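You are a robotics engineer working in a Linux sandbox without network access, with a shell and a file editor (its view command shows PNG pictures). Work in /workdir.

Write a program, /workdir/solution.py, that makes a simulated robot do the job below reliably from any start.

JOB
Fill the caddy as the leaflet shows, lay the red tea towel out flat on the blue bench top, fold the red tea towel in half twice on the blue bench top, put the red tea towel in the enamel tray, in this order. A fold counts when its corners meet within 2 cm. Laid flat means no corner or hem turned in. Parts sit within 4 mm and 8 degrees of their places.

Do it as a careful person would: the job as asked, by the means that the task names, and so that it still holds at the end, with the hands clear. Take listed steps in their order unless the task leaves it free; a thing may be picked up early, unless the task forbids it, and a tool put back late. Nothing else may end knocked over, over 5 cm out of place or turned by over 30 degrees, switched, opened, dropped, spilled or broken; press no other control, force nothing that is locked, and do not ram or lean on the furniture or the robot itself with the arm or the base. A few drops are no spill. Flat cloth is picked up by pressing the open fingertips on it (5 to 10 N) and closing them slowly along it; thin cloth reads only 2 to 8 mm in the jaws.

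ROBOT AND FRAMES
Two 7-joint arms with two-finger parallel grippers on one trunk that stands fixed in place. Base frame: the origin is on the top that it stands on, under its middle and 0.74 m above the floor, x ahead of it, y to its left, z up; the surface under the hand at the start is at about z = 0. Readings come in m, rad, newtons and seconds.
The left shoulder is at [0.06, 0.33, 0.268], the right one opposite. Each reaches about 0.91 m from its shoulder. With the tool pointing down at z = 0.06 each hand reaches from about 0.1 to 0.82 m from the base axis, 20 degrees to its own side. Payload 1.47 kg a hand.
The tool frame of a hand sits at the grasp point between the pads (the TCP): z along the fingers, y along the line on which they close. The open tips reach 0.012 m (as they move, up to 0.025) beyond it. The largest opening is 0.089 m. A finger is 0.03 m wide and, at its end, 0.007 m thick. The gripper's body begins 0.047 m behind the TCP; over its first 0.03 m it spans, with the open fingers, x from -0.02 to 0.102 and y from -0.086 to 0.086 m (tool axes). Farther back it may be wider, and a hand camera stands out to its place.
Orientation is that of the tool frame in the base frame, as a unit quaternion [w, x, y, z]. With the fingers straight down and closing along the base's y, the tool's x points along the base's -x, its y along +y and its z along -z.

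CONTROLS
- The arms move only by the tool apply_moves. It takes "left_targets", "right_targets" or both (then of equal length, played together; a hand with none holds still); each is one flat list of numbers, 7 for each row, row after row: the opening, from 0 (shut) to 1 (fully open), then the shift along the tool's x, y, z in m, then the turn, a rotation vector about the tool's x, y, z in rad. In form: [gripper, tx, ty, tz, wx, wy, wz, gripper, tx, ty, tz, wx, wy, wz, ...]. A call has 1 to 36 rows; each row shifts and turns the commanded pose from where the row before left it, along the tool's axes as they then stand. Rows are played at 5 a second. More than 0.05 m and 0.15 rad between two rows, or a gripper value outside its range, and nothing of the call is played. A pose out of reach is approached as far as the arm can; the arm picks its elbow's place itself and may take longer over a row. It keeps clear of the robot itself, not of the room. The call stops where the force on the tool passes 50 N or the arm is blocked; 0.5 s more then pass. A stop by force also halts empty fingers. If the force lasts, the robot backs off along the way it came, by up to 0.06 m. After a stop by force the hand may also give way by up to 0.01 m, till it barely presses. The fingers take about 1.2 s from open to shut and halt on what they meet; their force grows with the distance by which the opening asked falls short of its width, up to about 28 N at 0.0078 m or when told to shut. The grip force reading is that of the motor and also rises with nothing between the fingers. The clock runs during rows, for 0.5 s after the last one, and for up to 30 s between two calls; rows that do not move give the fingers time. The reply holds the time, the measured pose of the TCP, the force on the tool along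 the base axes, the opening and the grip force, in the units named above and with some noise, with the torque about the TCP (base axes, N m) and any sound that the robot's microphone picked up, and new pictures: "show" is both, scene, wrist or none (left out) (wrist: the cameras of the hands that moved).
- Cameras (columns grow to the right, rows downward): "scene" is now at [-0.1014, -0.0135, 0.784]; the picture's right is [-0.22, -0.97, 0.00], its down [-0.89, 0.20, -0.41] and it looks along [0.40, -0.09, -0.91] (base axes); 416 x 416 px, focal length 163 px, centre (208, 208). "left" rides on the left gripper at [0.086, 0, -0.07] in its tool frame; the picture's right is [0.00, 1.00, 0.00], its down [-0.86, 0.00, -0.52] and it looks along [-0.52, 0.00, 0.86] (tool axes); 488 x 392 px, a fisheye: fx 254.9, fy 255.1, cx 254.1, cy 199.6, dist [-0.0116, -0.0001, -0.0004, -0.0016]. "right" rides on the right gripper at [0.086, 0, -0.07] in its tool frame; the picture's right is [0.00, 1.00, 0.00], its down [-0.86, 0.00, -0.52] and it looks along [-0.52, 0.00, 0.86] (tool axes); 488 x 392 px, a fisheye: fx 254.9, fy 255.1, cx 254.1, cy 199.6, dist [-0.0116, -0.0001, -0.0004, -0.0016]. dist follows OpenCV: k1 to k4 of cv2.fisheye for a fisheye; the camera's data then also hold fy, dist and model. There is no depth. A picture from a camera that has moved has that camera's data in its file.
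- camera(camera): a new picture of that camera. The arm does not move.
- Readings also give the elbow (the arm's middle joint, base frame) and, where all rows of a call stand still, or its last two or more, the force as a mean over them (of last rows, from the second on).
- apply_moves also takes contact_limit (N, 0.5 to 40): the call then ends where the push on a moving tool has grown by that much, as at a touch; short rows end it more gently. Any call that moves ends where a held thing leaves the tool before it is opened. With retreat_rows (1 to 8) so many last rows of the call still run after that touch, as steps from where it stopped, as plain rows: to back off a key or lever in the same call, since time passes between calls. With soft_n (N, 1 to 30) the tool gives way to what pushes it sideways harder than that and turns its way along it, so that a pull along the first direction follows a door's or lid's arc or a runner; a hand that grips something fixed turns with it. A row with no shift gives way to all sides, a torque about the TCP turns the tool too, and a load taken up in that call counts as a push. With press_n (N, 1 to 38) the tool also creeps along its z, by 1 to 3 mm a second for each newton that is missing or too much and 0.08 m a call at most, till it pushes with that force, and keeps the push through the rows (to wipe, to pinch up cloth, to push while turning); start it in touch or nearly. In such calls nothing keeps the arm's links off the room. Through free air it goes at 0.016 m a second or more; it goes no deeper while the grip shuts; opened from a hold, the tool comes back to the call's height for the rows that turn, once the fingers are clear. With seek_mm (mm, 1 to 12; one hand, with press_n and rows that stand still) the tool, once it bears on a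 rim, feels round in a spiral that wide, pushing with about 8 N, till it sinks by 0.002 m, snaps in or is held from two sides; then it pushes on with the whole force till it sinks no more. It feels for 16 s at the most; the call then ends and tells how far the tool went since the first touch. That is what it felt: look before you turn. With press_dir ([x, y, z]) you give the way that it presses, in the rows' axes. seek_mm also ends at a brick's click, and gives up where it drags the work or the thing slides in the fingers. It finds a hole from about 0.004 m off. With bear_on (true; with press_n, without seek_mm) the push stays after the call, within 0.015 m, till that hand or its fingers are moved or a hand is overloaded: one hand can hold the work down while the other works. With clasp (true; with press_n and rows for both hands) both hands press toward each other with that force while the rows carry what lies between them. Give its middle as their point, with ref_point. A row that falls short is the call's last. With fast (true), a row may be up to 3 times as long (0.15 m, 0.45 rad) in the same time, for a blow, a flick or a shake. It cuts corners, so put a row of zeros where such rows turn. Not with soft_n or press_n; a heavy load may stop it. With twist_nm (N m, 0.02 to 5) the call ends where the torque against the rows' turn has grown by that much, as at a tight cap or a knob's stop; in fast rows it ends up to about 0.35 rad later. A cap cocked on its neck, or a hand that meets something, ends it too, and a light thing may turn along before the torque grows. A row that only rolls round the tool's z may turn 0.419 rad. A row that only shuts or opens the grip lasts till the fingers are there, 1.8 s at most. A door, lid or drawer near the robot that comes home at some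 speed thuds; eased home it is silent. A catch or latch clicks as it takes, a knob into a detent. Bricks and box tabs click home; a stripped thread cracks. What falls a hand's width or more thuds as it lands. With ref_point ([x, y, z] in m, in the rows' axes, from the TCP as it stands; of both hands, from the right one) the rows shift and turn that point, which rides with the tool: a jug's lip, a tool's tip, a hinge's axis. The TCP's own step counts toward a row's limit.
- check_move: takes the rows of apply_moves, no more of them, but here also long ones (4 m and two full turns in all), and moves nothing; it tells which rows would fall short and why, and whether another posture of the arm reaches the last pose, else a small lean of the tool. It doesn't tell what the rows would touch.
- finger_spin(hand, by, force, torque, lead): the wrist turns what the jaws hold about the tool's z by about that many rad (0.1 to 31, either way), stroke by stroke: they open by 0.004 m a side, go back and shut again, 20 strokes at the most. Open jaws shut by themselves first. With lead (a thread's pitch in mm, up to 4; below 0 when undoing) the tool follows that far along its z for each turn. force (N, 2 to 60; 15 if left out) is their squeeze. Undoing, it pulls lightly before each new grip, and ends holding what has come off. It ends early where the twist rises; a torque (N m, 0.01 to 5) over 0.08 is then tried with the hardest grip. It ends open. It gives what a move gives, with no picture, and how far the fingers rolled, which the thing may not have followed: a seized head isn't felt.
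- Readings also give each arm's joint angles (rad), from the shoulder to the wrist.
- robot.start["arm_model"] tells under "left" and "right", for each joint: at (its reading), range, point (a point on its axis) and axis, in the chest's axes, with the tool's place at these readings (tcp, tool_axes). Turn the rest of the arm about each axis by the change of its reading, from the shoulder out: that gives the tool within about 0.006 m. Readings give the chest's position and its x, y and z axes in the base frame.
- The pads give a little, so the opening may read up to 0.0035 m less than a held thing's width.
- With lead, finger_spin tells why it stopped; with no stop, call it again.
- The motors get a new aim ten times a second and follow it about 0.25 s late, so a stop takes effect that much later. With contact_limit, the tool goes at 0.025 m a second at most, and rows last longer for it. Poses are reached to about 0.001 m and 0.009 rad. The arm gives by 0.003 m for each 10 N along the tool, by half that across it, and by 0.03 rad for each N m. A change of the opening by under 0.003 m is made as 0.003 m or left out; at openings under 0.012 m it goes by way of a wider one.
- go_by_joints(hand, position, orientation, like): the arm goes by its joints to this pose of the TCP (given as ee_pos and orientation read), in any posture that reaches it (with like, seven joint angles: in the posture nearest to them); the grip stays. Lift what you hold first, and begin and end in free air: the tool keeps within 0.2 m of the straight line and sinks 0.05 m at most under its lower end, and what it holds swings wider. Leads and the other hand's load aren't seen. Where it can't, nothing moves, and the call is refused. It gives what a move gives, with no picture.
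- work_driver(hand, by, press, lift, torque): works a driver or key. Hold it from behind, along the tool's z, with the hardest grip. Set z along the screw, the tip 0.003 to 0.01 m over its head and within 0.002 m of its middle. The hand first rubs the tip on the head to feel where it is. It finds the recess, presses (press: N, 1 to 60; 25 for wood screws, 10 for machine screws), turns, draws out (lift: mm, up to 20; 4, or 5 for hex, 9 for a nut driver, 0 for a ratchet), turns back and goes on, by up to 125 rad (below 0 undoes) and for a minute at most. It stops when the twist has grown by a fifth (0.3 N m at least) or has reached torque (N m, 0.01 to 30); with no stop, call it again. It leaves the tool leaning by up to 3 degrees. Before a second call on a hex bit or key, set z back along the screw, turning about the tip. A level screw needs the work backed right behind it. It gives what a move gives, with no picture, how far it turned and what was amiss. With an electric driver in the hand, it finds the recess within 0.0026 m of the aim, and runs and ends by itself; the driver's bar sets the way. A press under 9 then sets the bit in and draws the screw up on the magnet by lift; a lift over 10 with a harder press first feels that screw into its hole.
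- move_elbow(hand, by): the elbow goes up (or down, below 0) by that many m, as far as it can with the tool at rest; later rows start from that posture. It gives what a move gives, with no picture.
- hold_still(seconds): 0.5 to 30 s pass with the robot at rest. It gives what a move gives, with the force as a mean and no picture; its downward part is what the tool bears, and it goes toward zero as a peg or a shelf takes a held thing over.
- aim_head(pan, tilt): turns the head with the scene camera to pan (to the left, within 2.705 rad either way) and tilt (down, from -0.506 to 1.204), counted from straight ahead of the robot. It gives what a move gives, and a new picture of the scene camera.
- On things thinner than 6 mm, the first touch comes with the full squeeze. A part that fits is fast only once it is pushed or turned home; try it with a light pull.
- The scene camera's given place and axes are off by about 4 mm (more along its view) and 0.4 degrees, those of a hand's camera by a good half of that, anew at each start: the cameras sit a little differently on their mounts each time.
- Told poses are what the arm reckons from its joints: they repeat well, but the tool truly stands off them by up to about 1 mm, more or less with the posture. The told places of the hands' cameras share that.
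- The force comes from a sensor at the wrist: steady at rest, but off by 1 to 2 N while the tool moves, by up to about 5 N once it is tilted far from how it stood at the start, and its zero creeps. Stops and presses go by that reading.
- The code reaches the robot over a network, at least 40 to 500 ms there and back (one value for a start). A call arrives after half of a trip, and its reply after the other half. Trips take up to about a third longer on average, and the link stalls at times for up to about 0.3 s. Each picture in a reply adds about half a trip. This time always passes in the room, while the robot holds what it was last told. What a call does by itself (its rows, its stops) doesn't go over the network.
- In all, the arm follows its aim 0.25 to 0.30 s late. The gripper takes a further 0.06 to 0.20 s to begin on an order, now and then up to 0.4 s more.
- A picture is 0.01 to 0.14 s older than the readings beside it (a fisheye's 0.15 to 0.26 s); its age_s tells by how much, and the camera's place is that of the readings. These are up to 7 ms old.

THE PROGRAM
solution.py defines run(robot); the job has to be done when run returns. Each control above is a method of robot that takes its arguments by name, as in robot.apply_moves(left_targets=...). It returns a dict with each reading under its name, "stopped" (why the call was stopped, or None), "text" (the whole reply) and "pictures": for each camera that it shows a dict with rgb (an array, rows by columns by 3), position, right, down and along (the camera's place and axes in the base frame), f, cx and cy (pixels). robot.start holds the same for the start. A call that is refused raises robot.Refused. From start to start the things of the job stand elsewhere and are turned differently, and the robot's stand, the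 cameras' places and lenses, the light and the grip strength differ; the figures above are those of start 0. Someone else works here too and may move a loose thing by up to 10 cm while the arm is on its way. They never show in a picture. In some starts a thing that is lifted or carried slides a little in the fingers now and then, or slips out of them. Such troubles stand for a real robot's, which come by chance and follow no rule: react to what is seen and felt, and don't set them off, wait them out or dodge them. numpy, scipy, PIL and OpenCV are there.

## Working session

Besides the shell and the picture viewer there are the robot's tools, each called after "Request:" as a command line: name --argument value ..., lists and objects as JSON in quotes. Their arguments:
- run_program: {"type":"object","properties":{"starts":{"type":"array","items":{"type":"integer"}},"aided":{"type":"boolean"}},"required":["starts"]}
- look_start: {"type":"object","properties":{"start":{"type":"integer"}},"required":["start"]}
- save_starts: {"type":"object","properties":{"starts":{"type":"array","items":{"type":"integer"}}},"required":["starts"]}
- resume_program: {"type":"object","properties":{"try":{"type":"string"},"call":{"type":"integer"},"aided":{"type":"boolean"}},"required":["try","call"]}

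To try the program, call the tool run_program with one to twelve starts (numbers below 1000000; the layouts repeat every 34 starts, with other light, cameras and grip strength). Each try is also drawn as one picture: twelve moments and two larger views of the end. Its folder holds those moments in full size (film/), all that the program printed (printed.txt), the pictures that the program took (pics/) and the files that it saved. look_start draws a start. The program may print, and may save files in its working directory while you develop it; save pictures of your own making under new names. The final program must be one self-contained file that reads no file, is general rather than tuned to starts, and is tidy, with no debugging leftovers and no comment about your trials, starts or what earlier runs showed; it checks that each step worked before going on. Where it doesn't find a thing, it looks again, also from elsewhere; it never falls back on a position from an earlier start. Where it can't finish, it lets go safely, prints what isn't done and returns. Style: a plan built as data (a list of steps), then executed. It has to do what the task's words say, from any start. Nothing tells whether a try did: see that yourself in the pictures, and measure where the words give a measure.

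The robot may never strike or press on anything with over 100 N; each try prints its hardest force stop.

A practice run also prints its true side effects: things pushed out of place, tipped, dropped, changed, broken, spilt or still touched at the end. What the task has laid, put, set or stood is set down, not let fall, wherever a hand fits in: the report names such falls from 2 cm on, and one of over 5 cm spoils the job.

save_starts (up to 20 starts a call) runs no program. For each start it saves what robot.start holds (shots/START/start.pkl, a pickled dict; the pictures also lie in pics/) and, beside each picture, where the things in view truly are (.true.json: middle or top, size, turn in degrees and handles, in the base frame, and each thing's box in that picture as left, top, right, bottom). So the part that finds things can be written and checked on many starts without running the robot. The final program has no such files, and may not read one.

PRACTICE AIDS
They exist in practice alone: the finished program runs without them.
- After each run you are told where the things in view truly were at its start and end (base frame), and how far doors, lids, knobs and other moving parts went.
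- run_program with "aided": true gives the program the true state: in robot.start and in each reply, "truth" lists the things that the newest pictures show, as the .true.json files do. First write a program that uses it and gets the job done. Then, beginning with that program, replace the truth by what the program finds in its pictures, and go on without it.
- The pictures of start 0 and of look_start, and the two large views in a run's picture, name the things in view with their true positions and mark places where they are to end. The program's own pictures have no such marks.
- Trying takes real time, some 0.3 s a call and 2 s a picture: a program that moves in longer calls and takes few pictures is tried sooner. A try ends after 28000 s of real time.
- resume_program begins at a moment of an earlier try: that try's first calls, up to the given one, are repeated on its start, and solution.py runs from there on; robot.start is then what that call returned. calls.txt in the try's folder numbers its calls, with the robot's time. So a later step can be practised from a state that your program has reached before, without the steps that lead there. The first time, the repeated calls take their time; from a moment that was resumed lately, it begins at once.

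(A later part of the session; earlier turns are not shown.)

```bash
cd /workdir; ls; ls dev dev/src; wc -l dev/src/*; cat dev/build.sh
```

```text
__pycache__
dev
pics
runs
shots
solution.py
start0
dev:
base0.py
base1.py
build.sh
crop.py
cv.py
ed.py
evc.py
evs.py
exp_fold1.py
exp_fold1b.py
f1.py
f2.py
f3.py
f4.py
f5.py
f6.py
f7.py
f8.py
kin.py
known.py
lay.png
lib.py
m.py
m_left0.png
m_left1.png
m_left2.png
m_right0.png
m_right1.png
m_right2.png
m_scene0.png
m_scene1.png
m_scene2.png
mk.sh
mock.py
mont.py
mounts.pkl
moved.py
old_45_fold.py
pv.py
rect.py
show.sh
space.py
src
src_088
src_092
src_pinch
sum.py
surv.py
t1.py
tab.py
tab.txt
tab2.py
tipeval.py
tipeval2.py
tl.sh
truth.pkl
v.png
v2.png
x.sh

dev/src:
10_core.py
20_view.py
30_caddy.py
35_fill.py
40_cloth.py
45_fold.py
90_main.py
97_exp.py
98_known.py
99_debug.py
  299 dev/src/10_core.py
  132 dev/src/20_view.py
  144 dev/src/30_caddy.py
  277 dev/src/35_fill.py
  122 dev/src/40_cloth.py
  377 dev/src/45_fold.py
   51 dev/src/90_main.py
   16 dev/src/97_exp.py
    2 dev/src/98_known.py
   99 dev/src/99_debug.py
 1519 total
#!/bin/bash
# build.sh 'line'...  : dev build with a custom run(); 'main' : the real run() with logging; no arguments: the final program
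cd /workdir
if [ $# -eq 0 ]; then python3 dev/final.py; else
cat dev/src/[1-9]*.py > solution.py
{ echo; echo 'main=run'; echo 'def run(robot):'; echo '    robot=Spy(robot)'; echo '    try:'; for l in "$@"; do echo "        $l"; done; echo '    except Exception: log("CRASH",traceback.format_exc())'; } >> solution.py
fi; python3 -m py_compile solution.py
```

```bash
cd /workdir; cat dev/src/10_core.py dev/src/20_view.py
```

```text
"""Fill the sauce caddy, lay the tea towel flat, fold it twice and put it in the enamel tray.

Lengths are in metres and angles in radians, in the robot's base frame.
"""
import re
from collections import namedtuple
from contextlib import suppress
from functools import partial

import cv2
import numpy as np
from scipy.optimize import least_squares
from scipy.spatial.distance import cdist
from scipy.spatial.transform import Rotation

rad = np.radians
LEFT, RIGHT = HANDS = ("left", "right")
OPEN = 0.089            # widest opening of the jaws
ELBOW_BACK = -0.075     # the elbows stay ahead of this x, clear of what stands behind the robot


class Failed(Exception):
    """A step cannot go on as planned."""


# ---------------------------------------------------------------- geometry

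def vec(*values):
    return np.hstack(values).astype(float)


def length(v):
    return float(np.linalg.norm(v))


def unit(v):
    return np.asarray(v, float) / length(v)


def heading(v):
    return float(np.arctan2(v[1], v[0]))


def ray(angle):
    return vec(np.cos(angle), np.sin(angle))


def turned(points, angle):
    c, s = np.cos(angle), np.sin(angle)
    return np.asarray(points, float) @ np.array([[c, s], [-s, c]])


def across(v):
    """The direction a quarter turn to the left of v."""
    return vec(-v[1], v[0])


def wrap(angle):
    return (angle + np.pi) % (2 * np.pi) - np.pi


def spin(rotvec):
    return Rotation.from_rotvec(rotvec).as_matrix()


def rotvec_of(matrix):
    return Rotation.from_matrix(matrix).as_rotvec()


def at_height(points, z):
    points = np.asarray(points, float)
    return np.concatenate([points, np.broadcast_to(z, points.shape[:-1])[..., None]], -1)


def down(yaw, lean=0.0, toward=None):
    """Tool axes with the fingers down and the camera toward yaw; the hand's top leans toward a direction."""
    c, s = np.cos(yaw), np.sin(yaw)
    toward = ray(yaw) if toward is None else toward
    return spin(lean * vec(across(toward), 0)) @ np.array([[c, s, 0], [s, -c, 0], [0, 0, -1.0]])


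def yaw_of(axes):
    return heading(axes[:2, 0] + across(axes[:2, 1]))


def lean_of(axes):
    """How far the hand's top leans toward its camera."""
    return -np.arcsin(axes[2, 0])


def tip_reach(width):
    """How far the fingertips stand beyond the TCP at this opening."""
    return 0.026 - 0.013 * (width / OPEN) ** 2.5


Pose = namedtuple("Pose", "point axes width", defaults=[None])


# ---------------------------------------------------------------- the robot

class Arm:
    """Kinematic model of one arm, to choose postures and to foresee where the links will go."""

    def __init__(self, start, hand):
        model, chest = start["arm_model"][hand], np.array(start["chest position"])
        self.zero, self.limits = np.array(model["at"]), np.array(model["range"])
        self.axes = np.array([unit(axis) for axis in model["axis"]])
        self.points = np.array(model["point"]) + chest
        self.tool = Pose(np.array(model["tcp"]) + chest, np.array(model["tool_axes"]).T)
        self.base = self.points[0, :2]
        self.sign = 1 if hand == RIGHT else -1

    def links(self, joints):
        """The tool's pose, and a point and the axis of each joint."""
        turns = spin(self.axes * (joints - self.zero)[:, None])
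        frame, shift, points, axes = np.eye(3), np.zeros(3), [], []
        for point, axis, turn in zip(self.points, self.axes, turns):
            points.append(frame @ point + shift)
            axes.append(frame @ axis)
            shift, frame = shift + frame @ (point - turn @ point), frame @ turn
        return Pose(frame @ self.tool.point + shift, frame @ self.tool.axes), np.array(points), np.array(axes)

    def solve(self, joints, pose, swing=None):
        """Joints for a pose, by least motion from the given ones; swing puts the elbow that far to the left."""
        side = vec(across(unit(pose.point[:2] - self.base)), 0)
        for _ in range(60):
            tool, points, axes = self.links(joints)
            error = vec(pose.point - tool.point, rotvec_of(pose.axes @ tool.axes.T))
            jacobian = np.vstack([np.cross(axes, tool.point - points).T, axes.T])
            if swing is not None:
                error = vec(error, np.clip(swing - (points[3] - points[1]) @ side, -0.02, 0.02))
                jacobian = np.vstack([jacobian, vec(np.cross(axes[:3], points[3] - points[:3]) @ side, 0, 0, 0, 0)])
            if np.abs(error).max() < 5e-4:
                return joints
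            step = jacobian.T @ np.linalg.solve(jacobian @ jacobian.T + 1e-4 * np.eye(len(error)), error)
            joints = joints + step * min(1, 0.25 / np.abs(step).max())
        return None

    def posture(self, pose, swing=0.0):
        """Joints for a pose with the elbow up, swung outward where it would stand too far back."""
        bearing = heading(pose.point[:2] - self.base)
        joints = vec(self.sign * bearing, 0.1, 0, 2.0, 0, 1.1, -self.sign * wrap(yaw_of(pose.axes) - bearing))
        for extra in np.arange(0, 0.13, 0.04):
            joints = self.solve(joints, pose, swing - np.sign(bearing) * extra)
            if joints is None or (np.abs(joints - self.limits.mean(1)) > np.ptp(self.limits, axis=1) / 2 - 0.05).any():
                return None
            if self.links(joints)[1][3, 0] > ELBOW_BACK + 0.02:
                return joints
        return None

    def best_swing(self, path):
        """The elbow's swing at a path's start that keeps it from going too far back on the way."""
        def least_x(swing):
            joints, least = self.posture(path[0], swing), ELBOW_BACK + 0.03
            for pose in path[1:]:
                joints = None if joints is None else self.solve(joints, pose)
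                least = -1 if joints is None else min(least, self.links(joints)[1][3, 0])
            return least
        return max((0.0, 0.04, -0.04, 0.08, -0.08), key=least_x)

    def balls(self, joints):
        """Centres and radii of balls that fill the arm and its hand."""
        tool, points, _ = self.links(joints)
        hand = tool.point + np.array([[0, 0, -0.27], [0, 0, -0.12], [0, -0.04, -0.07], [0, 0.04, -0.07],
                                      [0.03, 0, -0.12], [0.082, 0, -0.08]]) @ tool.axes.T
        rods = [(points[1], points[3], 0.055), (points[3], points[5], 0.05), (points[5], points[6], 0.05),
                (*hand[0:2], 0.05), (*hand[2:4], 0.035), (*hand[4:6], 0.028)]
        return (np.vstack([np.linspace(a, b, 9) for a, b, _ in rods]), np.repeat([r for _, _, r in rods], 9))


class Rig:
    """The robot's controls, in terms of poses in the base frame."""

    def __init__(self, robot):
        self.robot, self.reply = robot, robot.start
        self.arms = {hand: Arm(robot.start, hand) for hand in HANDS}
        self.width = {hand: 0.0 if self.read(hand, "finger_force") > 5 else min(OPEN, self.read(hand, "gripper_width"))
                      for hand in HANDS}
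        self.mount = {hand: np.zeros(6) for hand in HANDS}

    def read(self, hand, what):
        return self.reply[f"{hand}_{what}"]

    def pose(self, hand):
        w, x, y, z = self.read(hand, "orientation")
        return Pose(np.array(self.read(hand, "ee_pos")), Rotation.from_quat([x, y, z, w]).as_matrix(), self.width[hand])

    def look(self, hand):
        tool = self.pose(hand)._replace(width=self.read(hand, "gripper_width"))
        return View(self.robot.camera(camera=hand)["pictures"][hand], self.mount[hand], tool)

    def foresee(self, paths):
        """Refuse paths on which an elbow would go too far back or the arms would meet."""
        joints = {hand: np.array(self.read(hand, "joint angles")) for hand in HANDS}
        count = len(next(iter(paths.values())))
        room_now = None
        for index in [*range(0, count - 1, 2), count - 1]:
            for hand in paths:
                joints[hand] = self.arms[hand].solve(joints[hand], paths[hand][index])
                if joints[hand] is None:
                    raise Failed(f"a pose is out of the {hand} arm's reach")
            (a, ra), (b, rb) = (self.arms[hand].balls(joints[hand]) for hand in HANDS)
            room = (min(self.arms[hand].links(joints[hand])[1][3, 0] for hand in paths) - ELBOW_BACK,
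                    (np.linalg.norm(a[:, None] - b, axis=2) - ra[:, None] - rb).min())
            room_now = room_now or room
            if any(later < min(0, now - 0.003) for later, now in zip(room, room_now)):
                raise Failed("the arms have no room for a move")

    def play(self, paths, **options):
        """Play one row between each two poses of each hand's path. With contact_limit, tells if it touched."""
        self.foresee(paths)
        rows = {hand: [vec(b.width / OPEN, a.axes.T @ (b.point - a.point), rotvec_of(a.axes.T @ b.axes))
                       for a, b in zip(path, path[1:])] for hand, path in paths.items()}
        laden = any(map(self.holds, paths))
        for first in range(0, len(next(iter(rows.values()))), 36):
            targets = {f"{hand}_targets": vec(*rows[hand][first:first + 36]).tolist() for hand in rows}
            self.reply = self.robot.apply_moves(**targets, **options)
            self.width.update({hand: paths[hand][:first + 37][-1].width for hand in paths})
            stop = self.reply["stopped"]
            if stop and "left the tool" in stop and not laden:      # cloth that only clung to the fingers
                row = first + int(re.search(r"row (\d+)|$", stop)[1] or 1)
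                return self.move({hand: path[row:] for hand, path in paths.items()}, **options)
            if stop and ("left the tool" in stop or not {"contact_limit", "seek_mm"} & set(options)):
                raise Failed(stop)
            if stop:
                return True
            if "out of reach" in self.reply["text"] or "meet the other arm" in self.reply["text"]:
                raise Failed("a pose is out of reach")
        return False

    def move(self, goals, step=0.04, turn=0.14, rest=0, **options):
        """Take each hand through its poses in straight lines, after resting for some rows."""
        paths = {hand: [self.pose(hand)] * (1 + rest) for hand in goals}
        for poses in zip(*goals.values()):
            legs = [(paths[hand], paths[hand][-1], pose, rotvec_of(pose.axes @ paths[hand][-1].axes.T))
                    for hand, pose in zip(goals, poses)]
            count = max(1, *(int(np.ceil(max(length(b.point - a.point) / step, length(w) / turn)))
                             for _, a, b, w in legs))
            for path, a, b, w in legs:
                width = a.width if b.width is None else b.width
                path += [Pose(a.point + (b.point - a.point) * t, spin(w * t) @ a.axes, width)
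                         for t in np.arange(1, count + 1) / count]
        return self.play(paths, **options)

    def shift(self, hands, offset, width=None, **options):
        poses = {hand: self.pose(hand) for hand in hands}
        return self.move({hand: [Pose(p.point + offset, p.axes, width)] for hand, p in poses.items()}, **options)

    def rise(self, hands, z, **options):
        """Move hands straight up or down to a height."""
        poses = {hand: self.pose(hand) for hand in hands}
        return self.move({hand: [Pose(vec(p.point[:2], z), p.axes)] for hand, p in poses.items()}, **options)

    def swing(self, hand, goal, **options):
        """Go straight to a pose, turning the hand the way round that its wrist allows."""
        start, base = self.pose(hand), self.arms[hand].base
        bearings = [heading(p.point[:2] - base) for p in (start, goal)]
        yaws = [yaw_of(p.axes) for p in (start, goal)]
        turn = wrap(yaws[1] - bearings[1]) - wrap(yaws[0] - bearings[0]) + wrap(bearings[1] - bearings[0])
        half = Pose((start.point + goal.point) / 2, spin([0, 0, turn / 2]) @ start.axes, goal.width)
        return self.move({hand: [half, goal] if abs(turn) > 2 else [goal]}, **options)

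    def travel(self, hand, goal, swing=0.0):
        """Take an empty hand through free air to a pose, with the arm in a known posture."""
        floor = max(0.12, min(goal.point[2], 0.2))
        if self.pose(hand).point[2] < floor - 0.01:
            self.rise([hand], floor)
        joints = self.arms[hand].posture(goal, swing)
        if joints is None:
            raise Failed(f"a pose is out of the {hand} arm's reach")
        x, y, z, w = Rotation.from_matrix(goal.axes).as_quat()
        try:
            self.reply = self.robot.go_by_joints(hand=hand, position=goal.point.tolist(),
                                                 orientation=[w, x, y, z], like=joints.tolist())
        except self.robot.Refused:
            self.swing(hand, Pose(goal.point, goal.axes))
        if self.reply["stopped"]:
            raise Failed(self.reply["stopped"])

    def holds(self, hand):
        """Whether shut jaws have something between them; on thin cloth their force reads low."""
        width = self.read(hand, "gripper_width")
        return self.width[hand] == 0 and width > 0.001 and (width < 0.015 or self.read(hand, "finger_force") > 5)

    def withdraw(self, hand):
        """Lift an empty hand clear and set it upright; close to its base it stays lower, for its elbow's sake."""
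        point, axes, _ = self.pose(hand)
        top = 0.2 if length(point[:2] - self.arms[hand].base) > 0.3 or point[1] < -0.5 else 0.09
        self.move({hand: [Pose(vec(point[:2], z), turn) for z, turn in (
            (max(point[2], min(point[2] + 0.06, top)), axes), (max(point[2], top), down(yaw_of(axes), max(lean_of(axes), 0))))]})

    def let_go(self, hands):
        """Lower whatever the hands hold till it rests, open them and lift them clear."""
        holding = [hand for hand in hands if self.holds(hand)]
        if holding:
            self.rise(holding, 0.028, step=0.01, contact_limit=3)
        for hand in hands:
            self.shift([hand], 0, width=min(self.read(hand, "gripper_width") + 0.02, OPEN))
            self.withdraw(hand)


# ---------------------------------------------------------------- pictures

BENCH_COLOUR = vec(95, 135, 170)
Colour = namedtuple("Colour", "middle spread")      # as tones: log red/green, log blue/green, log brightness
BENCH = Colour((-0.31, 0.2, -0.05), (0.06, 0.06, 0.35))


def grid(xs, ys):
    return np.stack(np.meshgrid(xs, ys, indexing="ij"), -1)


def circle(centre, radius, count=24):
    angles = np.arange(count) * 2 * np.pi / count
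    return np.asarray(centre) + radius * np.stack([np.cos(angles), np.sin(angles)], -1)


def pick(image, pixels):
    """The values of an image at any array of places."""
    flat = pixels.reshape(-1, 2).astype(np.float32)
    rows = np.resize(flat, (-(-len(flat) // 1024), 1024, 2))
    values = cv2.remap(image, rows, None, cv2.INTER_LINEAR, borderMode=cv2.BORDER_CONSTANT)
    return values.reshape(-1, *image.shape[2:])[:len(flat)].reshape(*pixels.shape[:-1], *image.shape[2:])


class View:
    """One picture of a hand's camera, with its colours balanced on the bench top.

    mount corrects the camera's told place: a shift and a turn in the camera's own axes.
    """

    def __init__(self, picture, mount, tool):
        self.picture, self.layers = picture, {}
        self.remount(mount)
        rgb = picture["rgb"].astype(np.float32)
        self.free = self._free_pixels(rgb, tool)
        pixels = self.project(at_height(grid(np.arange(0.1, 0.55, 0.01), np.arange(-0.9, 0.3, 0.01)), 0))
        colours = pick(rgb, pixels)[pick(self.free, pixels) > 0.5]
        bench = colours[(colours[:, 2] > 1.15 * colours[:, 0]) & (colours.max(1) < 250)]
        self.rgb = rgb * (BENCH_COLOUR / np.median(bench, 0) if len(bench) > 20 else 1).astype(np.float32)
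        red, green, blue = np.log(cv2.GaussianBlur(self.rgb, (0, 0), 0.7) + 12).transpose(2, 0, 1)
        self.tone = np.dstack([red - green, blue - green, (red + green + blue) / 3 - np.log(BENCH_COLOUR + 12).mean()])

    def _free_pixels(self, rgb, tool):
        """1 where the picture shows the room, 0 on the hand and outside the lens's circle."""
        free = (cv2.erode(cv2.dilate(rgb.max(2), np.ones((5, 5))), np.ones((13, 13))) > 6).astype(np.float32)
        half, tip = tool.width / 2, tip_reach(tool.width)
        for side in (-1, 1):
            finger = [(x, side * (half + y), z) for x in (-0.018, 0.018)
                      for y, z in ((-0.002, tip + 0.002), (0.01, tip + 0.002), (-0.002, -0.045), (0.05, -0.04))]
            pixels = self.project(tool.point + np.array(finger) @ tool.axes.T)
            cv2.fillConvexPoly(free, cv2.convexHull(pixels.astype(np.int32)), 0)
        free[int(self.project(tool.point - 0.038 * tool.axes[:, 2])[1]):] = 0
        return free

    def remount(self, mount):
        told = np.array([self.picture[key] for key in ("right", "down", "along")]).T
        self.eye, self.axes = np.array(self.picture["position"]) + told @ mount[:3], told @ spin(mount[3:])

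    def project(self, points):
        x, y, z = np.moveaxis((points - self.eye) @ self.axes, -1, 0)
        radius = np.hypot(x, y) + 1e-9
        angle = np.arctan2(radius, z)
        scale = angle * np.polyval([*self.picture["dist"][::-1], 1], np.minimum(angle, 1.6) ** 2) / radius
        return np.stack([self.picture["cx"] + self.picture["f"] * x * scale,
                         self.picture["cy"] + self.picture["fy"] * y * scale], -1)

    def like(self, colour):
        """For each pixel, 0 to 1, how well it has a colour."""
        if colour not in self.layers:
            misfit = (((self.tone - colour.middle) / colour.spread) ** 2).sum(2)
            self.layers[colour] = (1 / (1 + (misfit / 7) ** 3)).astype(np.float32)
        return self.layers[colour]

    def at(self, layer, points):
        """A layer's values where points appear, and 1 or 0 for whether each is in sight."""
        pixels = self.project(points)
        return pick(layer, pixels), pick(self.free, pixels)


class Plan:
    """A layer of the views (a function of a view) as it lies on a level plane, seen from above."""

    def __init__(self, views, layer, area, z, step=0.002):
        self.step, self.places = step, grid(np.arange(*area[0], step), np.arange(*area[1], step))
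        values, seen = np.swapaxes([view.at(layer(view), at_height(self.places, z)) for view in views], 0, 1)
        self.seen = seen.max(0)
        self.value = (values * seen).sum(0) / (seen.sum(0) + 1e-3)

    def match(self, inside, size, angles):
        """The (x, y, angle) at which a flat shape fits best, and how well, up to 1."""
        offsets = np.arange(-int(length(size) / 2 / self.step) - 8, 0) * self.step
        offsets = grid(*[vec(offsets, 0, -offsets[::-1])] * 2)
        best = (-1, None)
        for angle in angles:
            local = turned(offsets, -angle)
            shape = inside(local)
            rest = ~shape & (np.abs(local) < np.array(size) / 2 + 0.012).all(-1)
            stencil = (shape / shape.sum() - rest / rest.sum()).astype(np.float32)
            fit = cv2.filter2D((self.value - 0.5) * self.seen, -1, stencil, borderType=cv2.BORDER_CONSTANT)
            if fit.max() > best[0]:
                best = (fit.max(), vec(self.places.reshape(-1, 2)[fit.argmax()], angle))
        return best[1], best[0]


def fit_edges(views, curves, guess, slack, reaches=(5, 3, 2)):
    """Adjust a model's values, each within about its slack, till its curves lie on edges in the views.

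    Gives the values and, for each curve, the share of its points that found an edge.
    """
    values = guess
    for reach in reaches:
        steps, marks = np.arange(-reach - 1, reach + 1.1, 0.25), []
        for view in views:
            pixels = view.project(curves(values, view))
            normals = np.gradient(pixels, axis=-2)[..., ::-1] * [1, -1]
            normals /= np.linalg.norm(normals, axis=-1, keepdims=True)
            tones = pick(view.tone, pixels[..., None, :] + normals[..., None, :] * steps[:, None])
            tones = np.exp(tones[..., 2:] / 2) * np.concatenate([tones[..., :2], 2 + 0 * tones[..., 2:]], -1)
            contrast = np.linalg.norm(tones[..., 8:, :] - tones[..., :-8, :], axis=-1)
            weight = pick(view.free, pixels) * np.clip(contrast.max(-1) / 0.1 - 0.5, 0, 1)
            marks.append((pixels + normals * steps[4:-4][contrast.argmax(-1), None], normals, weight))

        def misses(trial):
            return np.array([((view.project(curves(trial, view)) - edges) * normals).sum(-1)
                             for view, (edges, normals, _) in zip(views, marks)])

        weights = np.array([weight for *_, weight in marks])
        values = least_squares(lambda trial: vec(weights.ravel() * np.arctan(misses(trial).ravel() / reach * 2) * reach,
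                                                 (trial - guess) / slack * 2), values, x_scale=slack).x
    return values, (weights * (np.abs(misses(values)) < 1.2)).mean(-1).max(0)
```

```bash
cd /workdir; cat dev/src/40_cloth.py
```

```text
# ---------------------------------------------------------------- seeing the towel and the tray

TOWEL_SIZE = vec(0.31, 0.45)
TRAY_SIZE, TRAY_TOP, TRAY_LIP = vec(0.3, 0.225), 0.03, 0.004
ENAMEL = Colour((-0.05, -0.04, 0.3), (0.06, 0.06, 0.8))
FAR_LEFT, NEAR_LEFT, NEAR_RIGHT, FAR_RIGHT = range(4)
SIGNS = np.array([(1, 1), (-1, 1), (-1, -1), (1, -1)])
FOLD_HEIGHT = 0.01      # how high the bulge of a loose fold stands over the cloth
Flap = namedtuple("Flap", "depth corner outward")


class Box(namedtuple("Box", "centre angle size")):
    """A rectangle on the bench."""

    def at(self, local):
        return self.centre + turned(local, self.angle)

    def corners(self, inset=0.0):
        return self.at(SIGNS * (self.size / 2 - inset))

    def sides(self, count=40):
        return np.linspace(self.corners(), np.roll(self.corners(), -1, 0), count, axis=1)

    def nearest(self, point, inset):
        return self.at(np.clip(turned(point - self.centre, -self.angle), inset - self.size / 2, self.size / 2 - inset))

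    def outside(self, points):
        """How far points lie outside the rectangle; below 0 within."""
        return (np.abs(turned(points - self.centre, -self.angle)) - self.size / 2).max(-1)


def disc(radius, step):
    return cv2.getStructuringElement(cv2.MORPH_ELLIPSE, (2 * round(radius / step) + 1,) * 2)


class Cloth:
    """The towel's outline in some views, the box that its straight sides lie on, and its outermost corners."""

    def __init__(self, views, z=0.003):
        plan = Plan(views, lambda view: view.tone[..., 0].copy(), ((0.05, 0.68), (-0.75, 0.32)), z, step=0.001)
        red = cv2.morphologyEx(np.uint8(plan.value > 0.45), cv2.MORPH_CLOSE, disc(0.009, plan.step))
        _, labels, sizes, _ = cv2.connectedComponentsWithStats(red)
        if sizes[1:, 4].max(initial=0) * plan.step ** 2 < 0.01:
            raise Failed("the towel is not in sight")
        red = np.uint8(labels == 1 + sizes[1:, 4].argmax())
        mask = red | cv2.dilate(red, np.ones((17, 17))) & (plan.value > 0.02) & (plan.seen > 0.5)
        columns, rows = max(cv2.findContours(mask, cv2.RETR_EXTERNAL, cv2.CHAIN_APPROX_NONE)[0], key=len)[:, 0].T
        self.outline = plan.places[rows, columns]
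        eye = views[0].eye
        self.raised_outline = self.outline + (eye[:2] - self.outline) * FOLD_HEIGHT / eye[2]
        self.whole = cv2.erode(plan.seen, disc(0.002, plan.step))[rows, columns].min() > 0.5
        self.box = max(map(self.box_at, rad(np.arange(-45, 45, 0.5))), key=lambda box: np.exp(
            -np.abs(box.outside(self.outline)) / 0.004).sum())
        self.corners = self.outermost(turned(SIGNS, self.box.angle))

    def outermost(self, directions):
        return self.outline[(self.outline @ np.transpose(directions)).argmax(0)]

    def corner(self, index):
        """A corner that lies flat, measured on the two hems beside it."""
        inward = turned(self.corners[index] - self.outline, -self.box.angle) * SIGNS[index]
        beside = (np.abs(inward[:, ::-1] - 0.018) < 0.013) & (inward < 0.015)
        offset = [np.median(inward[hem, axis]) if hem.any() else 0 for axis, hem in enumerate(beside.T)]
        return self.corners[index] - turned(offset * SIGNS[index], self.box.angle)

    def end(self, sign):
        """The middle of the towel's far (1) or near (-1) end."""
        x, y = turned(self.outline - self.box.centre, -self.box.angle).T
        return self.box.at((np.median(x[(np.abs(y) < 0.04) & (x * sign > 0)]), 0))

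    def box_at(self, angle):
        low, high = np.percentile(turned(self.outline, -angle), (1, 99), axis=0)
        return Box(turned((low + high) / 2, angle), angle, high - low)

    def opened(self):
        """The box that the towel would cover if it were opened where it lies; a diagonal of full length tells it best."""
        diagonals = self.corners[:2] - self.corners[2:]
        index = np.linalg.norm(diagonals, axis=1).argmax()
        if length(diagonals[index]) < length(TOWEL_SIZE) - 0.02:
            return self.box._replace(size=TOWEL_SIZE)
        return Box(self.corners[index] - diagonals[index] / 2,
                   wrap(heading(diagonals[index]) - heading(SIGNS[index] * TOWEL_SIZE)), TOWEL_SIZE)

    def flap(self, index):
        """A corner that is turned in, mirrored over the fold that cuts it off the outline."""
        corner, angle = self.opened().corners()[index], self.opened().angle
        for _ in range(3):
            gaps = np.linalg.norm(self.outline - corner, axis=1)
            if gaps.min() < 0.07:       # a small flap is measured against the hems beside it
                near = self.outline[gaps < 3.2 * gaps.min() + 0.02]
                corner = turned((turned(near, -angle) * SIGNS[index]).max(0) * SIGNS[index], angle)
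        normals = turned(SIGNS[index] * ray(rad(np.arange(10, 81))).reshape(2, -1).T, angle)
        depths = ((corner - self.raised_outline) @ normals.T).min(0)
        return Flap(depths.max(), corner, normals[depths.argmax()])


def corner_below(view, expected, outward):
    """Where a corner of the lower layer lies, seen past the edge that a hand holds."""
    corner = Cloth([view]).outermost(outward)
    log("BELOW", expected, corner); note()
    return corner if length(corner - expected) < 0.05 else expected


def find_tray(views):
    plan = Plan(views, lambda view: view.like(ENAMEL), ((0.1, 0.7), (-0.3, 0.4)), TRAY_TOP - 0.003)
    pose, score = plan.match(lambda local: (np.abs(local) < TRAY_SIZE / 2 + TRAY_LIP).all(-1), TRAY_SIZE,
                             rad(np.arange(-30, 31)))
    log("TRAY score %.2f" % score)
    if score < 0.3:
        raise Failed("the tray is not in sight")
    return Box(pose[:2], pose[2], TRAY_SIZE)


def find_bench_edge(views, y):
    """The x at which the bench top ends, ahead of the robot and about this y."""
    plan = Plan(views, lambda view: view.tone[..., 0] - view.tone[..., 1], ((0.45, 0.7), (y - 0.1, y + 0.1)), 0, step=0.001)
    blue = ((plan.value < -0.25) & (plan.seen > 0.5)).mean(1) > 0.15
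    if not blue.any() or plan.seen[np.flatnonzero(blue)[-1] + 1:][:5].sum() == 0:
        raise Failed("the edge of the bench is not in sight")
    return plan.places[blue, 0, 0].max()
```

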